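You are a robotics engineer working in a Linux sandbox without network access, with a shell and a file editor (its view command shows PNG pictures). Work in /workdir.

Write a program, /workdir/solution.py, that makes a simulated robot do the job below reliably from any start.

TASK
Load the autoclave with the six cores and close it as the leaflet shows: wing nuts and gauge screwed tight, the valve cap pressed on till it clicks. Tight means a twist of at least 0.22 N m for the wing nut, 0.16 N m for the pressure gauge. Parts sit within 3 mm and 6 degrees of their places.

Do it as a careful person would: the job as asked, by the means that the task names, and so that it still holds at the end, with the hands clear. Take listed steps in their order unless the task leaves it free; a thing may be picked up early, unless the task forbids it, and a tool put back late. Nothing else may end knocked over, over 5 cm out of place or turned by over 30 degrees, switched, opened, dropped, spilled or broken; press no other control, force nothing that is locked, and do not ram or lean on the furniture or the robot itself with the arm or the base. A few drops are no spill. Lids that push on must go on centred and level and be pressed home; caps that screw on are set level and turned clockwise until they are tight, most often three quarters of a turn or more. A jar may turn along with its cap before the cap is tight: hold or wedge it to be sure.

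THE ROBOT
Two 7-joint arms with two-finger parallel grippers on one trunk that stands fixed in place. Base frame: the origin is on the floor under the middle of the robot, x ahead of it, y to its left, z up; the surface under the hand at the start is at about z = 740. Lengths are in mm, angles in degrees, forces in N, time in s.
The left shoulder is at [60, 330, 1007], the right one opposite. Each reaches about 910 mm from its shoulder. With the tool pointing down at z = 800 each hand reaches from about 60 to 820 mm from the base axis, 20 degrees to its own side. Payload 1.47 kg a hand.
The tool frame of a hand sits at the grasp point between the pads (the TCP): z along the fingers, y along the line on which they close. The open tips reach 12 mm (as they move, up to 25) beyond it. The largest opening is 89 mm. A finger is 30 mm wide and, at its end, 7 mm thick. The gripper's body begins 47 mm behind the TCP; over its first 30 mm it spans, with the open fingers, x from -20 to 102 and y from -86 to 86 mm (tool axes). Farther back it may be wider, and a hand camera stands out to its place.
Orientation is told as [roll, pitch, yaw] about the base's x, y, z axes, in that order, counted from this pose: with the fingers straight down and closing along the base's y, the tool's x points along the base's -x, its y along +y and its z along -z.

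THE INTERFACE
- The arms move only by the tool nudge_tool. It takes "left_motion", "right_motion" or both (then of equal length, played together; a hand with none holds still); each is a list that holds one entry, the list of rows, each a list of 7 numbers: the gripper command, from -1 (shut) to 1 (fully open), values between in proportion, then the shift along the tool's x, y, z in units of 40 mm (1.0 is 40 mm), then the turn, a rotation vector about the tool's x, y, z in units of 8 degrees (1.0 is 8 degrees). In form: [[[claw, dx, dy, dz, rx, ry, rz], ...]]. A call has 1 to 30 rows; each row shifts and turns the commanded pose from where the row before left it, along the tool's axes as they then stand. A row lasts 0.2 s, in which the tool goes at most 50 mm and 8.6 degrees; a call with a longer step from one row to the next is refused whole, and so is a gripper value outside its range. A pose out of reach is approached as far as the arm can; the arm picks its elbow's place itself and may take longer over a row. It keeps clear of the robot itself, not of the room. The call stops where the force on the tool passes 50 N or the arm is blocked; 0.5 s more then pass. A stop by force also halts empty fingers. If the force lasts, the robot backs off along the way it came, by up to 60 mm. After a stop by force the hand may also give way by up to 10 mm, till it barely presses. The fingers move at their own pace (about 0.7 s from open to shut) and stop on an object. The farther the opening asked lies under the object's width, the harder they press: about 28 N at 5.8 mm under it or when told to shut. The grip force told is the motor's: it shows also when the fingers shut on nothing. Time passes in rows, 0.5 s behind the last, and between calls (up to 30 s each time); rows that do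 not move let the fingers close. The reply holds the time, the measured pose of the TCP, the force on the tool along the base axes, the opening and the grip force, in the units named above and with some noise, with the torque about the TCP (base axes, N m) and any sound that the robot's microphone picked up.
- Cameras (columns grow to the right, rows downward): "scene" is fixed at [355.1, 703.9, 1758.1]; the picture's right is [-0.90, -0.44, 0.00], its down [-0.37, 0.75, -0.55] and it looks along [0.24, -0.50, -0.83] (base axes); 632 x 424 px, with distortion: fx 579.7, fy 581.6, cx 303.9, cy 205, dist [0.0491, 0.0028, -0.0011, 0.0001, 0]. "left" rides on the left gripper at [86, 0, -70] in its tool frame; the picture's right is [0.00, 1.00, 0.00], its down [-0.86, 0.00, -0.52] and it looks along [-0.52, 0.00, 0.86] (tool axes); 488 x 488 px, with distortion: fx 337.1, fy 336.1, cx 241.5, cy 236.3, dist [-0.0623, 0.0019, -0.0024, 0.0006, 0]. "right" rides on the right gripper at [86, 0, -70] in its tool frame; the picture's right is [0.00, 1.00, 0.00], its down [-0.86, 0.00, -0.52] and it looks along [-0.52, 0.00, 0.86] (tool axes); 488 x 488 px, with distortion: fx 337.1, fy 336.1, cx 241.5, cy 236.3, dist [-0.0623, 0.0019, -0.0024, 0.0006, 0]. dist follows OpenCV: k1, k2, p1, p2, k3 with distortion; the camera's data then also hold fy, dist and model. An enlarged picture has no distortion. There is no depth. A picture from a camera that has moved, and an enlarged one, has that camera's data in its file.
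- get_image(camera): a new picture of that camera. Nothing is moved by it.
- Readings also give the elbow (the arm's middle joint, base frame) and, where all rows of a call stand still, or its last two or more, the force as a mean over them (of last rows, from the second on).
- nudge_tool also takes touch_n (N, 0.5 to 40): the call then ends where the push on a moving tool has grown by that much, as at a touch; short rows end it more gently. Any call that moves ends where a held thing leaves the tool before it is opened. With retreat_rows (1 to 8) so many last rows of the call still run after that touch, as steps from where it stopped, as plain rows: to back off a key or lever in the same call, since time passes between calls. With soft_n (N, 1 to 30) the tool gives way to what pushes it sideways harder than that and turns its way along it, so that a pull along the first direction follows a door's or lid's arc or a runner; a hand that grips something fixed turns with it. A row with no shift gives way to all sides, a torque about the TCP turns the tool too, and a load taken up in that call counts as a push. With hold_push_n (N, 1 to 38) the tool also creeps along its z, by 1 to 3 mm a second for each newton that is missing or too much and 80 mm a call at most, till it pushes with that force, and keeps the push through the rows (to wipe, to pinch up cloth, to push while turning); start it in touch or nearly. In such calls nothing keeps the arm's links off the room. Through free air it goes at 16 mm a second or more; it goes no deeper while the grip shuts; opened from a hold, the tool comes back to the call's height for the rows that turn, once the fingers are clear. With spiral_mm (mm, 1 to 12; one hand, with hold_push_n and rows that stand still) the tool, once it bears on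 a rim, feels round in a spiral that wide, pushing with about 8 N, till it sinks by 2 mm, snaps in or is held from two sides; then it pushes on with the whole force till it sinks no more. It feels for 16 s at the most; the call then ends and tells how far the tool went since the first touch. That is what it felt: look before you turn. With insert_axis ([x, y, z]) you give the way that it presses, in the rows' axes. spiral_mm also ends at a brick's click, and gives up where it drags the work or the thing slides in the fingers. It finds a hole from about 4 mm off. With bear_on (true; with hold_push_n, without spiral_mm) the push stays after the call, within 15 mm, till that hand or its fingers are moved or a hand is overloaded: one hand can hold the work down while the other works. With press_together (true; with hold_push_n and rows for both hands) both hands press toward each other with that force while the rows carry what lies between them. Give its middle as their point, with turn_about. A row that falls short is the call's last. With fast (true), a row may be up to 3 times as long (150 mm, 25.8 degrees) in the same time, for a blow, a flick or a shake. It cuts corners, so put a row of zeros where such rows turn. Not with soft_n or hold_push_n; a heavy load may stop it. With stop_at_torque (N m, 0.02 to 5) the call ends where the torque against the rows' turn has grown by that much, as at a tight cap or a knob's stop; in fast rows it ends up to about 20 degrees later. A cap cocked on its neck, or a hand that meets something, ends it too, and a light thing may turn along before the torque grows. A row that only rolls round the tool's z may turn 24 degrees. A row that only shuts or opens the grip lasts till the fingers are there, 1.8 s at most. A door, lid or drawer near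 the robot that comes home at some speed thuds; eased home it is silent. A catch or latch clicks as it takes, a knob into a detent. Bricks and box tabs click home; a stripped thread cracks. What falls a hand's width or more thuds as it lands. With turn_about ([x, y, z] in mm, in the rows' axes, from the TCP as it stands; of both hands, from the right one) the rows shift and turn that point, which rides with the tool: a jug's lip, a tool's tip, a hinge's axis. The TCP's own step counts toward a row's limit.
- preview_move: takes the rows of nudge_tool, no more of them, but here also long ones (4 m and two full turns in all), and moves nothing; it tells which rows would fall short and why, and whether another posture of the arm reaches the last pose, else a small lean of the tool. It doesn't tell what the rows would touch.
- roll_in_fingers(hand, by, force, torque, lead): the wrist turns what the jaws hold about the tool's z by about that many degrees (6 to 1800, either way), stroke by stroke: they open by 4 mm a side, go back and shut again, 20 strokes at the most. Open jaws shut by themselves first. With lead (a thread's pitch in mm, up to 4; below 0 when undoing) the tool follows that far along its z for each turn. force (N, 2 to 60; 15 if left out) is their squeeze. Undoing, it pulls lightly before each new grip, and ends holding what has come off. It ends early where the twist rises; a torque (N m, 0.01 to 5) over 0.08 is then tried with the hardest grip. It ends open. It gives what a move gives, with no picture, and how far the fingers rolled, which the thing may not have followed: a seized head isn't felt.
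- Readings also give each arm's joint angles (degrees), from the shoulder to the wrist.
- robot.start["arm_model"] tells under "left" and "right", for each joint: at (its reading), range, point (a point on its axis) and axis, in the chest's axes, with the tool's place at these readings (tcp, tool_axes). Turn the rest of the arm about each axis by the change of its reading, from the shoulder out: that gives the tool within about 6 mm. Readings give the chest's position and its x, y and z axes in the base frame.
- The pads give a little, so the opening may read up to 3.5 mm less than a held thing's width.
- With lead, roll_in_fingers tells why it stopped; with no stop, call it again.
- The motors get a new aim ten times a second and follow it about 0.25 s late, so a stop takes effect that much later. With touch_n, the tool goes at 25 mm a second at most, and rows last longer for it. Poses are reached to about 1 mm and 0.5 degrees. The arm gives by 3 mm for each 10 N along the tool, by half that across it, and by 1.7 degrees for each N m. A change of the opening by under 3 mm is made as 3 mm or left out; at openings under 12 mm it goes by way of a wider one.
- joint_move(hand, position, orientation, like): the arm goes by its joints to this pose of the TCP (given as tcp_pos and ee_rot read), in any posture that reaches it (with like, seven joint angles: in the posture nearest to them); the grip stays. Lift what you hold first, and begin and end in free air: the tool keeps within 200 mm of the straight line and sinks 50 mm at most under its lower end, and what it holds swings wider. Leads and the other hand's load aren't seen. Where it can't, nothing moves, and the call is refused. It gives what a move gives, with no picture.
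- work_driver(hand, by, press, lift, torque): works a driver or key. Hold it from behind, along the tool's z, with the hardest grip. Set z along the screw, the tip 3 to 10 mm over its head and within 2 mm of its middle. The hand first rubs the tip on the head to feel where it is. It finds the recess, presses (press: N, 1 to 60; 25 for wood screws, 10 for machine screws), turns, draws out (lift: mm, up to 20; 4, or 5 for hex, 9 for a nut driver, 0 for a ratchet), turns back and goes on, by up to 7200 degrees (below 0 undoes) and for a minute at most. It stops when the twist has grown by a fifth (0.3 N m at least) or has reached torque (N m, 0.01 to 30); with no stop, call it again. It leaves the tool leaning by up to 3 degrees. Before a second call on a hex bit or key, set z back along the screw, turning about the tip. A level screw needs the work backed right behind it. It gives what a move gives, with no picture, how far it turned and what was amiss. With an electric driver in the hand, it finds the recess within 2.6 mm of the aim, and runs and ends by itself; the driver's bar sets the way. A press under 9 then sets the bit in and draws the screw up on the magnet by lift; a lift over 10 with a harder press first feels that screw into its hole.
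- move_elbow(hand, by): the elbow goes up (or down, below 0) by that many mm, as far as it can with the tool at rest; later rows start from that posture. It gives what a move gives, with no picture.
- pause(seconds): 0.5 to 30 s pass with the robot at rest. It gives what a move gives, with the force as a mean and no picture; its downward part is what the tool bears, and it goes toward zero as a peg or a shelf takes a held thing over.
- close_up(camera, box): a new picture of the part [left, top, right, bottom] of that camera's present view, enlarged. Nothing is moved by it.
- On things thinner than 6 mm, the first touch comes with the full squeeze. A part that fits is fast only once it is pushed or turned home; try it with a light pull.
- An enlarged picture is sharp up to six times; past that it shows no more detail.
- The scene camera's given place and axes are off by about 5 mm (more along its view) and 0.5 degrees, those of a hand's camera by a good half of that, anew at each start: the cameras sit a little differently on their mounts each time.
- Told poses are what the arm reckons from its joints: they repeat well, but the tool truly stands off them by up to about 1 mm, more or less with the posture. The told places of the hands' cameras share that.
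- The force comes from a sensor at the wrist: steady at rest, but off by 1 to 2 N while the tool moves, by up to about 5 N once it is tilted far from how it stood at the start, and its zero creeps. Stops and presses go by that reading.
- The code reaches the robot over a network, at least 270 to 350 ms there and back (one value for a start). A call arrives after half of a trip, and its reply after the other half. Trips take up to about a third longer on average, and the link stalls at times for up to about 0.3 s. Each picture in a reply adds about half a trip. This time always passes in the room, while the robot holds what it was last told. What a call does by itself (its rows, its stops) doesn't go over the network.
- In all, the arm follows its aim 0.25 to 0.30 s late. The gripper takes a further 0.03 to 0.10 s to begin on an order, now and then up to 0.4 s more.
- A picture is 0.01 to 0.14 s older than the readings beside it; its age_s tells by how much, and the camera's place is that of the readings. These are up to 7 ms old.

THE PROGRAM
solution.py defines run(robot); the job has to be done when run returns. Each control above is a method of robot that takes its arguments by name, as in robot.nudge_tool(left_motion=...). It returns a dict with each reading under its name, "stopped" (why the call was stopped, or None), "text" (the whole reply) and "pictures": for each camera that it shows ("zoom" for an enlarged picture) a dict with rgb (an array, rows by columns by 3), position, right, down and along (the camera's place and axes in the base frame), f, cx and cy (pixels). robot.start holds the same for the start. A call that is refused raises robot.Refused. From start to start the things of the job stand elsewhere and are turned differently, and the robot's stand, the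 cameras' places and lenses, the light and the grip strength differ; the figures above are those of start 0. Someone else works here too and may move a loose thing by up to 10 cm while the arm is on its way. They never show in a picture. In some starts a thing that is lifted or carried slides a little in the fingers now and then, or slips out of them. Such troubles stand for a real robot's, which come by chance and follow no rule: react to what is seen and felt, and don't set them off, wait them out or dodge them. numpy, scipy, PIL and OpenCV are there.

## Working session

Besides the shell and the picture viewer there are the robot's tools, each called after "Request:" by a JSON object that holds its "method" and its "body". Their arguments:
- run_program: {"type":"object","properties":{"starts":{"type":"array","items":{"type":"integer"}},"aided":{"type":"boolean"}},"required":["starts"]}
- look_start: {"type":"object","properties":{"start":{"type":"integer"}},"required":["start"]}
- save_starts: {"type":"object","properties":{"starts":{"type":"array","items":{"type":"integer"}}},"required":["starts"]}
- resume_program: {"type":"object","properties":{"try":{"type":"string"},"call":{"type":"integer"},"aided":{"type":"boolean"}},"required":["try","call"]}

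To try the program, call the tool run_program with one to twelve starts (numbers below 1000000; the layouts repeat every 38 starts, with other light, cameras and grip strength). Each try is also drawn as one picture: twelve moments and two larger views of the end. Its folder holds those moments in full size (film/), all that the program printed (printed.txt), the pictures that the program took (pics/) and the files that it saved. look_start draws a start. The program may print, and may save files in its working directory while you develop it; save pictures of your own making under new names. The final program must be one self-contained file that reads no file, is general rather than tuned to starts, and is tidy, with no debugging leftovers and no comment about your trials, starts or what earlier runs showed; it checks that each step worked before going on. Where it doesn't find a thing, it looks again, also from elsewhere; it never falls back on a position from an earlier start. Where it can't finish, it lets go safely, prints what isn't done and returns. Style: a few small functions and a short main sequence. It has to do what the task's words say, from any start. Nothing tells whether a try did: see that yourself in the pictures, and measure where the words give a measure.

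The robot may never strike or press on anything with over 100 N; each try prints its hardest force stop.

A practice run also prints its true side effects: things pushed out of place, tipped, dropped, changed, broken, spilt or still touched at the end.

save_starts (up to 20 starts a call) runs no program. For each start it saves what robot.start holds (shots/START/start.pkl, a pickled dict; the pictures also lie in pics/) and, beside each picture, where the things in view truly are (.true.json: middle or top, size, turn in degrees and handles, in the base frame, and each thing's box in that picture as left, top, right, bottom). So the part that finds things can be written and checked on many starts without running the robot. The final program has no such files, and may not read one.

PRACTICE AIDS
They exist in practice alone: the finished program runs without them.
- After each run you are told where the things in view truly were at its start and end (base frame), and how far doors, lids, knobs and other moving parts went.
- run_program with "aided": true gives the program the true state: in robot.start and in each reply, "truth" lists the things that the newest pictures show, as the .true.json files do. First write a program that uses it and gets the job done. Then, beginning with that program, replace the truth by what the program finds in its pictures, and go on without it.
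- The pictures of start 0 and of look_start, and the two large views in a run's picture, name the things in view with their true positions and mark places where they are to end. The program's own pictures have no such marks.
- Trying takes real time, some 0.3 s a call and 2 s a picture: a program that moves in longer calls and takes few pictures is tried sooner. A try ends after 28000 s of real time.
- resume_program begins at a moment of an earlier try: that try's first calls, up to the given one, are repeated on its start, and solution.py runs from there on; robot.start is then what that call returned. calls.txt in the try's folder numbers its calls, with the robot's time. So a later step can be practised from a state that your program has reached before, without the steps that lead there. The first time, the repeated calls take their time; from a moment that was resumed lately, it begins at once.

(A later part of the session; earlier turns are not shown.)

```bash
cd /workdir && cat src/f_room.py src/g_find.py
```

```text
# ---------------------------------------------------------------- the bench, and keeping clear of what is on it

CORNER, CELLS = np.array([150, -750, TABLE]), (950, 1500)
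BOARD, CLUTTER, SKY = TABLE + 8, TABLE + 26, TABLE + 78


def lattice(xs, ys, zs):
    return block(*[np.linspace(*span, int(abs(span[1] - span[0]) / 7) + 2) if np.ndim(span) else [span]
                   for span in (xs, ys, zs)])


def hand_points(*widths):
    """Points on the outside of the hand at these openings, in the tool's axes."""
    parts = [lattice((-22, 22), (0, 52), -47), lattice((22, 102), (0, 24), -55), lattice((-57, -22), (0, 38), -75)]
    for width in widths:
        half, tip = width / 2, tip_reach(width)
        parts += [lattice((-15, 15), (half, half + 7), (tip - 40, tip)), lattice((-8.5, 8.5), half + 13.5, (tip - 40, tip - 9.5))]
        for back in np.arange(40, 70, 3):
            wide = 12.5 if back < 51 else 6.5
            parts.append(lattice((-wide, wide), half + np.interp(back, [40, 49, 56.5, 65, 70], [14, 25, 33.5, 50, 55]), tip - back))
    return np.vstack(parts + [part * [1, -1, 1] for part in parts] + [lathe(*[(48, z) for z in range(-290, -89, 20)], count=16)])


def heights(things):
    """A map of how high these things stand, a cell to the mm."""
    image = np.full(CELLS, TABLE, np.float32)
    for solid in sorted((apply(frame, solid) for shape, frame in things for solid in shape.solids), key=lambda s: s[:, 2].max()):
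        fill(image, solid - CORNER, solid[:, 2].max())
    return image


def under(image, points):
    """What a map holds below each point."""
    cells = np.clip(np.round(points[..., :2] - CORNER[:2]).astype(int), 0, np.array(CELLS) - 1)
    return image[cells[..., 0], cells[..., 1]]


def gaps(relief, frames, points):
    """For each pose, how far the points could still sink."""
    frames = np.reshape(frames, (-1, 4, 4))
    placed = points @ frames[:, :3, :3].transpose(0, 2, 1) + frames[:, None, :3, 3]
    return (placed[..., 2] - under(relief, placed)).min(1)


class Bench:
    """What is known of the bench: the pot, what is fitted to it, and where other things lie."""

    def __init__(self, robot):
        self.robot, self.arms = robot, [Arm(robot, "left"), Arm(robot, "right")]
        self.pot, self.fitted, self.working = None, [], self.arms[1]
        self.dice, self.doubt = np.random.default_rng(0), 0
        self.forget()

    def forget(self):
        self.views, self.spent, self.ground = [], [], np.full(CELLS, CLUTTER, np.float32)
        self.bulky = np.zeros(CELLS, bool)

    def things(self):
        if self.pot is None:
            return []
        return [(WALL, self.pot), (FOOT, self.pot)] + [(shape, self.pot @ frame) for shape, frame in self.fitted]

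    def note(self, view):
        """Marks what a view shows to be bare bench or board. What is left in large patches is leaflet, wall or floor."""
        self.ground[(view.plan(WOOD, CORNER, CELLS) > 0.6) & (self.ground > BOARD)] = BOARD
        self.ground[view.plan(BARE, CORNER, CELLS) > 0.6] = TABLE
        covered = np.uint8((self.ground > BOARD) & (heights(self.things()) == TABLE))
        covered = cv2.morphologyEx(covered, cv2.MORPH_CLOSE, np.ones((9, 9)))
        dense = cv2.blur(np.float32(covered), (260, 100)) > 0.88
        self.bulky = (cv2.dilate(np.uint8(dense), np.ones((100, 260))) & covered) > 0

    def relief(self, margin, floor=TABLE, without=None):
        """How high things stand, grown sideways by a margin. The leaflet and the wall rise steeply behind the pot."""
        ground = self.ground.copy()
        if without:
            own = cv2.dilate(heights([without]), disc(5)) > TABLE
            ground[own & (ground > BOARD)] = TABLE if apply(without[1], without[0].corners)[:, 2].min() < TABLE + 5 else BOARD
        ground = cv2.morphologyEx(ground, cv2.MORPH_OPEN, disc(2))
        behind = int(self.pot[0, 3] + 150 - CORNER[0])
        ground[behind:] = np.maximum(ground[behind:], TABLE + 1.5 * np.cumsum((self.bulky & (ground > BOARD))[behind:], axis=0))
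        return np.maximum(floor, cv2.dilate(np.maximum(ground, heights(self.things())), disc(margin)))

    def nearest(self, point):
        return min(self.arms, key=lambda arm: np.linalg.norm(arm.shoulder - point))

    def use(self, arm):
        """Parks the other arm, if it was at work."""
        other, self.working = self.working, arm
        if other is not arm:
            side = np.sign(other.shoulder[1])
            other.rise()
            other.travel(pose([330, 480 * side, 1020], pointing(180 + 30 * side)))


def glide(bench, arm, goal, load=np.zeros((0, 3))):
    """Takes the hand, with the points of its load, over everything to the goal or to just above it."""
    bench.use(arm)
    relief = bench.relief(14, SKY)
    points = np.vstack([hand_points(*np.linspace(0, max(arm.opening, arm.width), 3)), load])
    path = arm.arc(goal)
    for _ in range(8):
        level = path[:, 2, 3] + np.maximum(0, 12 - gaps(relief, path, points))
        level = np.maximum.reduce([level, np.append(level[1:], 0), np.append(0, level[:-1])])
        path[:, 2, 3] = np.minimum(np.maximum.accumulate(level), np.maximum.accumulate(level[::-1])[::-1])
        far = np.flatnonzero(arm.solve(path)[1][1:-1] < -20) + 1
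        if not len(far):
            break
        path[far, :2, 3] += 0.015 * (arm.shoulder[:2] - path[far, :2, 3])
    last = raised(goal, max(0, 12 - gaps(relief, goal, points)[0]))
    if arm.move(*path, last, step=45, twist=8.4):
        show(arm, "BLOCKED")  #D
        raise Trouble("the hand's move was cut short")


# ---------------------------------------------------------------- looking

def middle(kind, frame):
    return apply(frame, kind.shape.middle)


def choose_view(bench, arm, point, distance, wrists, tilt):
    """The first viewpoint, by lean and wrist angle, that the arm reaches and from which nothing hides the point."""
    frames = np.array([viewpoint(arm, point, distance + extra, wrist, tilt, lean)
                       for extra in (0, 50) for lean in (0, 12, -12, 25, -25, 38) for wrist in wrists])
    merit = np.minimum(arm.solve(frames)[1], 3) - 0.01 * np.arange(len(frames))
    if bench.pot is not None:
        merit += np.minimum(0, gaps(bench.relief(14, SKY), frames, hand_points(89)) - 12) / 3
        for i, eye in enumerate((frames @ CAMERA)[:, :3, 3]):
            merit[i] -= 20 * WALL.hides(apply(inverse(bench.pot), eye), apply(inverse(bench.pot), circle(10, 4) + point), 0).mean()
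    return frames[merit.argmax()]


def watch(bench, arm, point, distance, wrists=(180, 130, 230, 85, 275), tilt=31, radius=None):
    """Takes the open hand to a viewpoint and returns the view; with the usual tilt it looks straight down."""
    arm.opening = 89
    glide(bench, arm, choose_view(bench, arm, point, distance, wrists, tilt))
    arm.move(rest=1)
    return snap(arm, point, radius, bench.things())


def look_from_afar(bench, arm, frame, point=None, radius=None):
    """The view from a pose high over the bench, in a list that is empty if the arm can't go there."""
    bench.use(arm)
    arm.rise()
    try:
        arm.travel(frame)
    except bench.robot.Refused as refusal:
        log("refused", desc(frame), refusal)  #D
        return []
    arm.grip(89)
    return [snap(arm, point, radius, bench.things())]


def survey(bench, wander=0):
    """Looks down on the whole bench anew, from places that lie up to so far off the usual ones."""
    views = []
    for arm in bench.arms:
        for x, y in ((400, 430), (640, 450), (800, 200), (600, 130), (410, 130)):
            point = np.array([x, y * np.sign(arm.shoulder[1]), TABLE]) + polar(wander, bench.dice.uniform(0, 360))
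            views += look_from_afar(bench, arm, choose_view(bench, arm, point, 380, (180, 130, 230), 31))
    bench.forget()
    bench.views = views
    for view in views:
        bench.note(view)


def find_pot(bench):
    """Finds the pot, and fits each camera's mount by looking at it from all round."""
    for attempt in range(3):
        survey(bench, 50 * attempt)
        matches = sorted([(score, frame, view) for view in bench.views for score, frame in match(view, FLANGE, view.camera[:3, 3], 200)],
                         key=lambda entry: -entry[0])
        fits = [fit([view], POT, frame, (10, 10, 0.1, 0.1, 0.1, 5), 15) for _, frame, view in matches[:10]]
        pot, share = max(fits, key=lambda entry: entry[1], default=(None, 0))
        log("pot", share, pot is not None and desc(pot))  #D
        if share > 0.5:
            break
    else:
        raise Lost("the pot is not to be seen")
    for arm in bench.arms[::-1]:
        views = []
        for distance, wrist, tilt in ((250, 70, 19), (230, 120, 0), (220, 180, 40), (300, 180, 12), (230, 240, 0), (250, 290, 19)):
            frame = choose_view(bench, arm, pot[:3, 3], distance, [wrist], tilt)
            views += look_from_afar(bench, arm, frame, pot[:3, 3], 120)
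        pot, share = fit(views, POT, pot, (5, 5, 0.01, 0.05, 0.05, 5), 8, arm=arm)
        log("calibrated", arm.name, desc(pot), share, desc(arm.mount))  #D
    bench.pot = pot


def guesses(bench, kind):
    """Where the survey shows something like this kind of part, the likeliest place first."""
    matches = [(score, middle(kind, frame)) for view in bench.views for score, frame in match(view, kind, view.camera[:3, 3], 290)]
    taken = heights(bench.things()) > TABLE + 40
    points, known = [], [point for owner, point in bench.spent if owner in (kind, None)]
    for score, point in sorted(matches, key=lambda entry: 0.4 * under(bench.bulky, entry[1]) - entry[0]):
        if not under(taken, point) and all(np.linalg.norm((point - other)[:2]) > 25 + kind.shape.radius / 2 for other in known + points):
            points.append(point)
    return points


def best_fit(views, kind, frames):
    """The best fit from these resting poses, unless a clearly better one has the part tipped or propped up."""
    frame, share = max((fit(views, kind.shape, frame, (3, 3, 3, 0.3, 0.3, 12), 5) for frame in frames), key=lambda entry: entry[1])
    if share > 0.78:
        return frame, share
    changes = [np.zeros(6), *(15 * np.eye(6)[3:5]), *(-15 * np.eye(6)[3:5]), 8 * np.eye(6)[2]]
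    fits = [fit(views, kind.shape, nudged(start, change, kind.shape.middle), (3, 3, 4, 12, 12, 12), 5)
            for start in frames[:2] + [frame] for change in changes]
    log("    level", desc(frame), share, "loose", [round(float(x[1]), 2) for x in fits])  #D
    return max([(frame, share)] + [entry for entry in fits if entry[1] > share + 0.1], key=lambda entry: entry[1])


def inspect(bench, kind, point):
    """Looks closely for a part round the point; returns its pose, or None."""
    for _ in range(2):
        arm = bench.nearest(point)
        above = watch(bench, arm, np.append(point[:2], TABLE), 240)
        bench.note(above)
        matches = [(score - np.linalg.norm((middle(kind, frame) - point)[:2]) / 600 - 0.3 * under(bench.bulky, middle(kind, frame)), frame)
                   for score, frame in match(above, kind, point, 120)]
        score, frame = max(matches, key=lambda entry: entry[0], default=(0, None))
        log("inspect", kind.name, point, "score", round(score, 2), frame is not None and desc(frame))  #D
        if score < 0.25:
            drawn(above, name="none_" + kind.name)  #D
            return None
        point, before = middle(kind, frame), point
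        if np.linalg.norm((point - before)[:2]) < 50:
            break
    frames = [frame for _, frame in sorted(matches, key=lambda entry: -entry[0]) if np.linalg.norm(middle(kind, frame) - point) < 20]
    views = [above, watch(bench, arm, point, 170 + kind.shape.radius, (120, 240, 180, 80, 280), -4, kind.shape.radius + 25)]
    frame, share = best_fit(views, kind, frames[:8])
    log("  fit", desc(frame), round(share, 2))  #D
    drawn(views[1], (kind.shape, frame), name="look_" + kind.name)  #D
    return frame if share > 0.45 else None


def find(bench, kind, near=None):
    """The pose of a loose part of this kind. It is sought near the given point first."""
    for attempt in range(4):
        if attempt:
            survey(bench, 40 * attempt)
        for point in [near] * (near is not None and attempt == 0) + guesses(bench, kind)[:3 + attempt]:
            frame = inspect(bench, kind, point)
            if frame is not None:
                return frame
            bench.spent.append((kind, point))
    raise Lost(f"no loose {kind.name} is to be seen")


def refit_pot(bench, arm, *blockers):
    """Sees where exactly the pot stands, as reckoned from the arm's present posture."""
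    view = snap(arm, bench.pot[:3, 3], 100, list(blockers) + bench.things()[2:])
    pot, share = fit([view], POT, bench.pot, (1, 1, 0.3, 0.05, 0.05, 0.3), 2.5)
    log("  pot", desc(pot), round(share, 2))  #D
    if share > 0.35:
        bench.pot = pot
```

```bash
cd /workdir && cat src/h_handle.py src/i_steps.py src/x_dev.py src/y7.py
```

```text
# ---------------------------------------------------------------- planning

def squared(frame):
    """A part's pose made exactly upright if it nearly is, or with its x axis level if it lies."""
    if slant(frame) < 5:
        return pose(frame[:3, 3]) @ spin(heading(frame[:3, 0]))
    if slant(frame) > 45:
        return frame @ spin(wrap(heading(frame[2]) + 90, 180))
    return frame


def strain(arm, tools, usable):
    """How awkward the usable poses are for the arm; infinite for the rest and for those out of reach."""
    ease = np.full(len(tools), -99.0)
    if usable.any():
        ease[usable] = arm.solve(tools[usable])[1]
    return np.where(ease < -24, np.inf, np.maximum(0, 15 - ease) / 20) + 2 * (1 + tools[:, 2, 2])


def lifted(tools, by):
    return tools + np.multiply.outer(by, pose(UP) - np.eye(4))


def grasps(bench, kind, frame):
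    """For each arm and way to hold the part, the best pose to take it from: cost, arm, grip and tool pose."""
    tight, wide = (bench.relief(margin, without=(kind.shape, frame)) for margin in (2, 6))
    found = []
    for grip in kind.grips:
        parts = np.tile(squared(frame) @ kind.turns, (len(grip.tools), 1, 1))
        tools, hand = parts @ np.repeat(grip.tools, len(kind.turns), axis=0), hand_points(grip.width, grip.width + 12)
        tools = lifted(tools, np.maximum(0, 1.5 - gaps(tight, tools, hand)))
        bite = grip.bite(np.linalg.inv(parts) @ tools)
        cost = 1.5 * (1 - bite) + 0.5 * (gaps(wide, tools, hand) < 1) + bench.doubt * bench.dice.random(len(tools))
        for arm in bench.arms:
            total = (cost + strain(arm, tools, bite > 0.35)).reshape(len(grip.tools), -1)
            best = total.argmin(1) + len(kind.turns) * np.arange(len(total))
            found += [(total.flat[i], arm, grip, tools[i], parts[i]) for i in best if np.isfinite(total.flat[i])]
    return sorted(found, key=lambda entry: entry[0])


def landing(relief, arm, grip, held, seats, drop):
    """The cost of the best seat for a part so held, that seat, and how far above it the hand has to let go."""
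    tools = seats @ inverse(held)
    rise = np.maximum(-3, 1 - gaps(relief, tools, hand_points(grip.width + 6)))
    cost = (rise + 3) / (drop + 3) + strain(arm, lifted(tools, rise), rise < drop)
    return cost.min(), seats[cost.argmin()], rise[cost.argmin()]


def free_spots(bench, kind, frame, seat):
    """Bare places on the bench from which the arm nearest to the seat takes a part with ease."""
    room = cv2.distanceTransform(np.uint8(bench.relief(1, without=(kind.shape, frame)) == TABLE), cv2.DIST_L2, 5)
    spots = block(range(300, 800, 15), range(-500, 500, 15), [TABLE])
    clear, shoulder = under(room, spots) - kind.shape.radius, bench.nearest(seat[:3, 3]).shoulder
    cost = (np.abs(np.linalg.norm((spots - shoulder)[:, :2], axis=1) - 480) + np.linalg.norm(spots - frame[:3, 3], axis=1) / 3
            - 4 * np.minimum(clear, 55) + 60 * bench.doubt * bench.dice.random(len(spots)))
    chosen = []
    for spot in spots[np.argsort(cost)][clear[np.argsort(cost)] > 15]:
        if len(chosen) < 6 and all(np.linalg.norm(spot - other) > 90 for other in chosen):
            chosen.append(spot)
    return chosen


def plan(bench, kind, frame, seats):
    """Arm, grip, tool pose, the part's pose and its goals: the seats if one grasp serves, else a place on the bench."""
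    options, relief = grasps(bench, kind, frame), bench.relief(2, without=(kind.shape, frame))
    spots, shoulder = free_spots(bench, kind, frame, seats[0]), bench.nearest(seats[0, :3, 3]).shoulder
    tiers = [(seats, kind.drop, 4)] + [(pose(spot) @ np.array(standing(360, 30)), 3, 4) for spot in spots]
    if slant(frame) > 45:
        height = -apply(lying(0)[0], kind.shape.corners)[:, 2].min()
        tiers += [(np.array([pose(spot) @ spin(heading(spot - shoulder) - 90 + by) @ lying(height)[0] @ spin(side)
                             for by in (-40, 0, 40) for side in (0, 180)]), 3, 4) for spot in spots]
    for goals, drop, limit in tiers + [(goals, drop, np.inf) for goals, drop, _ in tiers]:
        best = limit, None
        for cost, arm, grip, tool, part in options:
            if cost < best[0]:
                cost += landing(relief, arm, grip, inverse(tool) @ part, goals, drop)[0]
                best = min(best, (cost, (arm, grip, tool, part, goals)), key=lambda entry: entry[0])
        if best[1]:
            log("plan", kind.name, best[1][0].name, "cost", round(best[0], 2), "of", len(options), "direct" if goals is seats else "relay " + desc(goals[0]), "tool", desc(best[1][2]), "in part", desc(inverse(best[1][3]) @ best[1][2]))  #D
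            return best[1]
    raise Trouble(f"the {kind.name} lies where no hand can take it")


# ---------------------------------------------------------------- handling

SEARCH = [np.zeros(3), *polar(1.3, [0, 180, 60, 240, 120, 300]), *polar(2.6, [30, 210, 90, 270, 150, 330])]


def lower(arm, tool, step=10, touch=5):
    """Lines the hand up over the pose by its readings and takes it down to a touch; returns how far short it stayed."""
    above = max(0, arm.pose[2, 3] - tool[2, 3])
    log("    off", arm.pose[:3, 3] - arm.aim[:3, 3])  #D
    arm.aim = arm.pose
    arm.move(raised(tool, above))
    if above <= 8 or step <= 2 or not arm.move(raised(tool, 8), step=step, touch_n=touch):
        arm.move(tool, step=2, touch_n=touch, rest=1)
    log("    miss", arm.pose[:3, 3] - tool[:3, 3])  #D
    return arm.pose[2, 3] - tool[2, 3]


def let_go(arm):
    """Eases off, opens the jaws a little and takes the hand straight up."""
    arm.move(raised(arm.aim, arm.pose[2, 3] - arm.aim[2, 3] + 0.5))
    arm.grip(max(arm.opening, arm.width + 7))
    arm.move(raised(arm.aim, 20), step=5)
    arm.move(raised(arm.aim, 50))


def take(bench, kind, frame, seats):
    """Grips the part; returns the arm, the grip, the part's pose in the hand and where it can go."""
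    for _ in range(3):
        arm, grip, tool, part, goals = plan(bench, kind, frame, seats)
        arm.opening = grip.width + 12
        glide(bench, arm, tool)
        arm.move(rest=1)
        view = snap(arm, middle(kind, frame), kind.shape.radius + 20, bench.things())
        seen, share = fit([view], kind.shape, frame, (2, 2, 0.3, 0.5, 0.5, 3))
        log("  hover", desc(seen), round(share, 2))  #D
        drawn(view, (kind.shape, seen), name="hover_" + kind.name)  #D
        if share < 0.3:
            raise Trouble(f"the {kind.name} has moved")
        shift, frame = pose(middle(kind, seen) - middle(kind, frame)), seen
        if np.linalg.norm(shift[:3, 3]) < 2.5:
            break
    if lower(arm, shift @ tool) > 3:
        show(arm, "  down")  #D
        raise Trouble(f"something is in the way of the {kind.name}")
    arm.grip(0)
    show(arm, "  shut")  #D
    if abs(arm.width - grip.width) > 4:
        raise Trouble(f"the jaws have missed the {kind.name}")
    bench.spent.append((None, middle(kind, frame)))
    return arm, grip, inverse(arm.pose) @ shift @ part, goals


def in_hand(bench, arm, kind, held):
    """Sees how the part now lies in the hand and, if the pot is in view, where exactly that stands."""
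    arm.move(rest=1)
    frame = arm.pose @ held
    view = snap(arm, middle(kind, frame), kind.shape.radius + 15)
    frame, share = fit([view], kind.shape, frame, (1.5, 1, 3, 2, 6, 6), 6, arm.pose[:3, :3])
    log("  in hand", desc(held), "->", desc(inverse(arm.pose) @ frame), round(share, 2))  #D
    drawn(view, (kind.shape, frame), name="hand_" + kind.name)  #D
    if share < 0.3:
        raise Trouble(f"the {kind.name} is not in the hand as it should be")
    if apart(frame, bench.pot) < 100:
        refit_pot(bench, arm, (kind.shape, frame))
    return inverse(arm.pose) @ frame


def deliver(bench, arm, kind, grip, held, goals, drop):
    """Lifts the part and sets it down on the best of the goals, trying round it where it sticks. Returns that goal."""
    if arm.move(raised(arm.aim, 25), step=10):
        raise Trouble(f"the {kind.name} did not come up")
    for _ in range(3):
        _, goal, _ = landing(bench.relief(2), arm, grip, held, goals, drop + 20)
        glide(bench, arm, goal @ inverse(held), apply(held, kind.shape.corners))
        seat, before, held = inverse(bench.pot) @ goal, held, in_hand(bench, arm, kind, held)
        if np.abs(apply(held, kind.shape.corners) - apply(before, kind.shape.corners)).max() < 3:
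            break
    for offset in SEARCH:
        goal = bench.pot @ seat
        rise = landing(bench.relief(2), arm, grip, held, goal[None], np.inf)[2]
        short = lower(arm, pose(offset + rise * UP) @ goal @ inverse(held), step=2)
        show(arm, f"  set: rise {rise:.1f} gap {short + rise:.1f} part {desc(arm.pose @ held)} goal {desc(goal)}")  #D
        if abs(arm.width - grip.width) > 4:
            raise Trouble(f"the {kind.name} has left the hand")
        if short + rise < drop + 2:
            return goal
        if rise > drop + 1:
            break
        arm.move(raised(arm.aim, 5))
        held = in_hand(bench, arm, kind, held)
    raise Trouble(f"the {kind.name} does not go down")


def carry(bench, kind, frame, seats):
    """Takes the part to a seat, or to a better place on the bench; returns where. In trouble it puts it back."""
    arm, grip, held, goals = take(bench, kind, frame, seats)
    source, arm.heard = arm.pose, ""
    try:
        goal = deliver(bench, arm, kind, grip, held, goals, kind.drop if goals is seats else 3)
    except Trouble:
        arm.move(rest=3)
        if arm.width > 3:
            glide(bench, arm, source, apply(held, kind.shape.corners))
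            lower(arm, source, step=2)
        raise
    let_go(arm)
    return goal, goals is seats


# ---------------------------------------------------------------- fastening

Thread = namedtuple("Thread", "pitch turns tips thickness opening torque")
THREADS = {NUT: Thread(1.25, 6, 16, 4, 48, 0.31), GAUGE: Thread(1.5, 3, 40, 22, 64, 0.23)}


def overhead(bench, point):
    """The arm that reaches the point from the most nearly upright, and its pose there at the end of a stroke."""
    options = []
    for arm, lean in product(bench.arms, (0, 1.5, 3, 5)):
        bearing = heading(point - arm.shoulder)
        end = pose(point, turn(polar(lean, bearing - 90)) @ pointing(bearing + 90)) @ pose([0, 0, -tip_reach(4)])
        options.append((min(arm.solve(end)[1][0], -6) - 2 * lean + (arm is bench.working), arm, end))
    return max(options, key=lambda option: option[0])[1:]


def tighten(arm, torque):
    """Turns on in small steps; tells whether the twist got this high."""
    for _ in range(22):
        arm.move(arm.aim @ spin(1.5), rest=2)
        log("    twist", round(torque, 2), arm.torque, arm.width)  #D
        if arm.torque[2] >= torque:
            return True
    return False


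def screw(bench, kind, frame):
    """Takes the part by its flat faces and turns it, half a turn at a time, until it is tight. Returns its pose."""
    thread = THREADS[kind]
    arm, end = overhead(bench, apply(frame, [0, 0, thread.tips]))
    left, turned = wrap(heading(frame[:3, 0]) - heading(end[:3, 1]), 180) + 90, 0
    arm.opening = thread.opening
    glide(bench, arm, end @ spin(-left))
    if lower(arm, end @ spin(-left)) > 3:
        raise Trouble(f"the hand does not get down to the {kind.name}")
    while turned < 360 * (thread.turns + 2):
        zero = arm.torque[2]
        arm.grip(0)
        if abs(arm.width - thread.thickness) > 2.5:
            raise Trouble(f"the jaws have missed the {kind.name}")
        start = arm.aim
        stopped = arm.move(start @ spin(left / 2), start @ spin(left), twist=12, stop_at_torque=0.12)
        show(arm, f"  stroke {turned + left:.0f}")  #D
        tight = stopped and tighten(arm, zero + thread.torque)
        stroke = wrap(heading(start[:3, 1]) - heading(arm.aim[:3, 1]) - 90) + 90
        turned, left, arm.opening = turned + stroke, left - stroke, thread.opening
        if tight:
            frame = pose(frame[:3, 3] - thread.pitch * thread.turns * UP) @ spin(heading(arm.aim[:3, 0]))
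            log("  tight after", turned, desc(frame))  #D
            arm.move(arm.aim, raised(arm.aim, 40), step=10)
            return frame
        sunk, back = raised(end, -thread.pitch * min(turned / 360, thread.turns)), 180 * (left < 40)
        arm.move(arm.aim, *[sunk @ spin(-left - back * share) for share in (0, 0.5, 1)], twist=23.5)
        left += back
    raise Trouble(f"the {kind.name} does not get tight")


def press(bench, kind, frame):
    """Presses the cap home with the shut finger tips, which keep clear of the gauge. Returns its pose."""
    outward = heading(frame[:3, 3] - bench.pot[:3, 3])
    heard, top = bench.working.heard, apply(frame, [0, 0, 23 + tip_reach(0)]) + polar(7, outward)
    tools = np.array([pose(top, pointing(outward + yaw)) for yaw in (0, 180)])
    _, arm, tool = min(((cost, arm, tool) for arm in bench.arms for cost, tool in zip(strain(arm, tools, np.ones(2, bool)), tools)),
                       key=lambda option: option[0])
    arm.opening, arm.heard = 0, heard
    glide(bench, arm, tool)
    if not 0.5 < lower(arm, tool) < 7:
        raise Trouble(f"the {kind.name} is not felt on the valve")
    zero = arm.force[2]
    for _ in range(14):
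        arm.move(raised(arm.aim, -2), step=1, rest=2)
        show(arm, "  press")  #D
        clicked = "snap" in arm.heard or "click" in arm.heard
        if arm.force[2] - zero > (15 if clicked else 36):
            break
    arm.move(raised(arm.aim, 60), step=10)
    if not clicked:
        raise Trouble(f"the {kind.name} has not clicked")
    return frame


# ---------------------------------------------------------------- the steps

def check(bench, kind, goal):
    """The pose in which the part is seen at its seat, or None if it does not sit there."""
    arm, seat = bench.working, inverse(bench.pot) @ goal
    view = watch(bench, arm, middle(kind, goal), 230, radius=kind.shape.radius + 25)
    refit_pot(bench, arm, (kind.shape, goal))
    goal = bench.pot @ seat
    starts = goal @ np.array(standing(180) if kind in THREADS else standing())
    frame, share = max((fit([view], kind.shape, start, (2, 2, 0.3, 2, 2, 5), 4) for start in starts), key=lambda entry: entry[1])
    log("  check", kind.name, desc(frame), "goal", desc(goal), round(share, 2))  #D
    drawn(view, (kind.shape, frame), name="check_" + kind.name)  #D
    if share > 0.27 and apart(frame, goal) < 2.5 and slant(frame) < 4.5:
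        return pose([*frame[:2, 3], goal[2, 3]]) @ spin(heading(frame[:3, 0]))
    return None


def install(bench, kind, seat, turns, fasten=None):
    """Fetches a part and fits it at the seat, which is given in the pot's axes. Returns its pose in those axes."""
    near, seated, bench.doubt = None, False, 0
    for _ in range(12):
        try:
            if not seated:
                goal, seated = carry(bench, kind, find(bench, kind, near), bench.pot @ seat @ turns)
                near = middle(kind, goal)
            frame = check(bench, kind, goal) if seated else None
            seated = frame is not None
            if seated:
                frame = inverse(bench.pot) @ (fasten(bench, kind, frame) if fasten else frame)
                bench.fitted.append((kind.shape, frame))
                keep(bench)  #D
                return frame
        except Trouble as trouble:
            log("TROUBLE", trouble)  #D
            near = bench.working.pose[:3, 3]
            let_go(bench.working)
            bench.doubt += 0.3
            if bench.doubt > 1: raise Lost(trouble)  #D
    raise Lost(f"the {kind.name} does not go into its place")


def load_tray(bench, kind, seat, level):
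    """Puts a tray into the pot and a core into each of its rings. Returns the tray's pose."""
    tray = install(bench, kind, seat, kind.turns)
    for ring in RINGS:
        install(bench, CORE, tray @ pose(ring + level * UP), np.array(standing(360, 5)))
    return tray


def assemble(bench):
    find_pot(bench)
    carrier = load_tray(bench, CARRIER, pose(-80 * UP), 4)
    load_tray(bench, SHELF, pose([*carrier[:2, 3], -46]), 3)
    install(bench, SEAL, pose(), SEAL.turns)
    install(bench, LID, pose(8 * UP) @ spin(-90), LID.turns)
    for stud in STUDS:
        install(bench, WASHER, pose(stud + 14 * UP), WASHER.turns)
    for stud in STUDS:
        install(bench, NUT, pose(stud + 26.5 * UP), np.array(standing(360)), screw)
    install(bench, GAUGE, pose(44.5 * UP), np.array(standing(360)), screw)
    install(bench, CAP, pose(polar(36, -90, 20.5)), CAP.turns, press)


import pickle,os,glob,json,time
LOG=open('log.txt','w');SHOT=[0];ROB=[None]
np.set_printoptions(precision=2,suppress=True,linewidth=200)
def log(*a): print(f'{ROB[0].n if ROB[0] else 0:4d}',*[round(x,2) if isinstance(x,float) else x for x in a],file=LOG,flush=True)
def desc(T):
    return f"[{T[0,3]:.1f} {T[1,3]:.1f} {T[2,3]:.1f} sl{slant(T):.1f}@{heading(T[:3,2]):.0f} hx{heading(T[:3,0]):.1f}]"
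def show(a,t=''):
    log(t,a.name,desc(a.pose),'err',a.pose[:3,3]-a.aim[:3,3],'w',a.width,'F',a.force,'T',a.torque,*[l[:300].replace("the force on the tool changed by as much as was asked; the commanded pose now lies on the row's line, as far along as the tool got",'TOUCH') for l in a.text.split('\n') if not l.startswith(('left_','right_','chest','left joints','right joints','stops so far'))])
class Counted:
    """counts calls, keeps the last reply"""
    def __init__(s,robot):
        s.r=robot;s.n=0;s.start=dict(robot.start);s.Refused=robot.Refused;s.last=robot.start;ROB[0]=s
        if 'arm_model' not in s.start: s.start['arm_model']=pickle.load(open('/workdir/shots/0/start.pkl','rb'))['arm_model']
    def __getattr__(s,k):
        def f(**kw):
            s.n+=1;r=getattr(s.r,k)(**kw);s.last=r
            for l in r['text'].split('\n'):
                if any(w in l for w in ('sound','heard','thud','click','crack','left the','slip')): log('   !!',l[:200])
            return r
        return f
def drawn(v,*sf,name=None):
    im=v.rgb.astype(np.uint8).copy()
    for s,f in sf:
        for u in v.project(apply(f,s.outline(v,f)[0])): cv2.circle(im,tuple(np.round(u*16).astype(int).tolist()),12,(0,255,0),-1,cv2.LINE_AA,4)
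    n=f'{ROB[0].n:04d}_{name}'.replace(' ','');cv2.putText(im,n,(5,22),0,.7,(255,255,0),2)
    cv2.imwrite(n+'.jpg',im[...,::-1])
def truths(robot,*names):
    for t in robot.last.get('truth',[]):
        if not names or any(n in t['name'] for n in names): log('   truth',t['name'],t['centre'],t['yaw'],t['tilt'],t['foot_top_z'])
def keep(bench,name='bench'):
    """state for resumed experiments"""
    pickle.dump(dict(pot=bench.pot,fitted=[([k.name for k in KINDS if k.shape is s][0],f) for s,f in bench.fitted],ground=bench.ground.astype(np.uint16),bulky=bench.bulky,working=bench.working.name,
        arms=[(a.mount,a.tint,a.opening,a.aim) for a in bench.arms]),open(f'{name}{ROB[0].n}.pkl','wb'))
def restore(bench,path):
    D=pickle.load(open(path,'rb'));bench.pot=D['pot'];bench.fitted=[({k.name:k for k in KINDS}[n].shape,f) for n,f in D['fitted']]
    bench.ground=D['ground'].astype(np.float32);bench.bulky=D['bulky'];bench.working=[a for a in bench.arms if a.name==D['working']][0]
    for a,x in zip(bench.arms,D['arms']): a.mount,a.tint,a.opening,a.aim=x


def run(robot):
    robot=Counted(robot);bench=Bench(robot);restore(bench,'/workdir/runs/022_start0/bench296.pkl')
    survey(bench)
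    for stud in STUDS[2:]:
        install(bench, NUT, pose(stud + 26.5 * UP), np.array(standing(360)), screw)
    install(bench, GAUGE, pose(44.5 * UP), np.array(standing(360)), screw)
    install(bench, CAP, pose(polar(36, -90, 20.5)), CAP.turns, press)
```

View /workdir/start0/pics/000_scene.png

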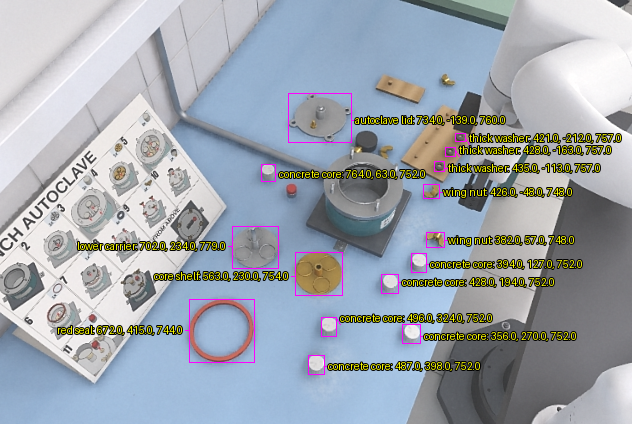

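```bash
cd /workdir && cat t4.py t1.py sv.py truth.py | head -150; ls runs; ls v pics | head -60
```

```text
from sv import *
import core
core.log=print;core.desc=desc
class Rb: start=pickle.load(open('shots/0/start.pkl','rb'));Refused=Exception
exec(open('src/x_dev.py').read().split('def restore')[1].join(['def restore','']))
b=Bench(Rb);restore(b,'runs/028_start0/bench409.pkl')
f=sorted(glob.glob('runs/028_start0/pics/*zoom.png'))[-2]
a=b.arms[1];a.pose=pose([0,0,3000]);v=View(load(f),a,b.things());b.note(v)
fr=pose([614.2,-66.6,740])@spin(-10.3)@lying(11)[0]
print(len(grasps(b,GAUGE,fr)))
rel=b.relief(2,without=(GAUGE.shape,fr))
x0,y0=450-150,-250+750
def im(m): return cv2.applyColorMap(np.uint8(np.clip((m[x0:x0+300,y0:y0+300]-740)*1.7,0,255)),cv2.COLORMAP_TURBO)
cv2.imwrite('v/a.png',cv2.resize(np.hstack([im(b.ground),im(rel),im(740+100*b.bulky)]),None,fx=1.1,fy=1.1))
from sv import *
import core
core.log=print;core.desc=desc
class Rb: start=pickle.load(open('shots/0/start.pkl','rb'));Refused=Exception
D=data(0);A,S,C=views(D);b=Bench(Rb);b.pot=pose([547.5,59.5,840]);b.views=S
for v in S: b.note(v)
for kind,fr,seat in ((CARRIER,pose([702,234,740])@spin(61),pose([0,0,-80])),(CORE,pose([394,127,740]),pose([28.5,0,-76])),(CORE,pose([394,127,740]),pose(RINGS[1]+[0,0,-76])),(NUT,pose([566.8,-107.6,748])@spin(-90)@lying(0)[0],pose(STUDS[0]+[0,0,19])),(NUT,pose([426,-48,748])@spin(67+90)@lying(0)[0],pose(STUDS[0]+[0,0,19]))):
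    t=time.time();print(guesses(b,kind)[:3],time.time()-t)
    arm,grip,tool,part,goals=plan(b,kind,fr,b.pot@seat@(np.array(standing(360)) if kind is NUT else kind.turns));print(time.time()-t,landing(b.relief(2),arm,grip,inverse(tool)@part,goals,kind.drop)[::2])
from dvo import *
import time
STARTS=[0,1,2,7,9,10,11,12,13,18,19,43]
def data(s): return pickle.load(open(f'runs/019_start{s}/data.pkl','rb'))
class FA:
    def __init__(s,name): s.name=name;s.mount=np.eye(4);s.tint=None;s.width=88.8
def views(D):
    A={n:FA(n) for n in ('left','right')}
    def mk(p):
        a=A[p[0]];a.pose=p[2];v=View(p[1],a);v.raw=p[1]['rgb'];return v
    S=[mk(p) for p in D['survey']];C={n:[mk(p) for p in D['calib'][n]] for n in A}
    return A,S,C
import json,glob,numpy as np
def truth(s):
    T={}
    for c in ('scene','left','right'):
        for t in json.load(open(f'shots/{s}/pics/000_{c}.true.json'))['things']:
            T[(t['name'],tuple(t['centre']))]=t
    return list(T.values())
if __name__=='__main__':
    import sys
    for t in truth(int(sys.argv[1])): print(t['name'],t['centre'],t['size'],t['yaw'],t['tilt'],t['foot_top_z'])
002_start0
003_start0
004_start0
005_start0
006_start0
007_start0
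008_start0
009_start0
010_start0
011_start0
012_start0
013_start0
014_start0
015_start0
016_start0
017_start0
018_start0
019_start0
019_start1
019_start10
019_start11
019_start12
019_start13
019_start18
019_start19
019_start2
019_start43
019_start7
019_start9
020_start0
021_start0
022_start0
023_start0
024_start0
025_start0
026_start0
027_start0
028_start0
029_start1
029_start11
pics:

v:
M0.pkl
a.png
b.png
mL.pkl
```

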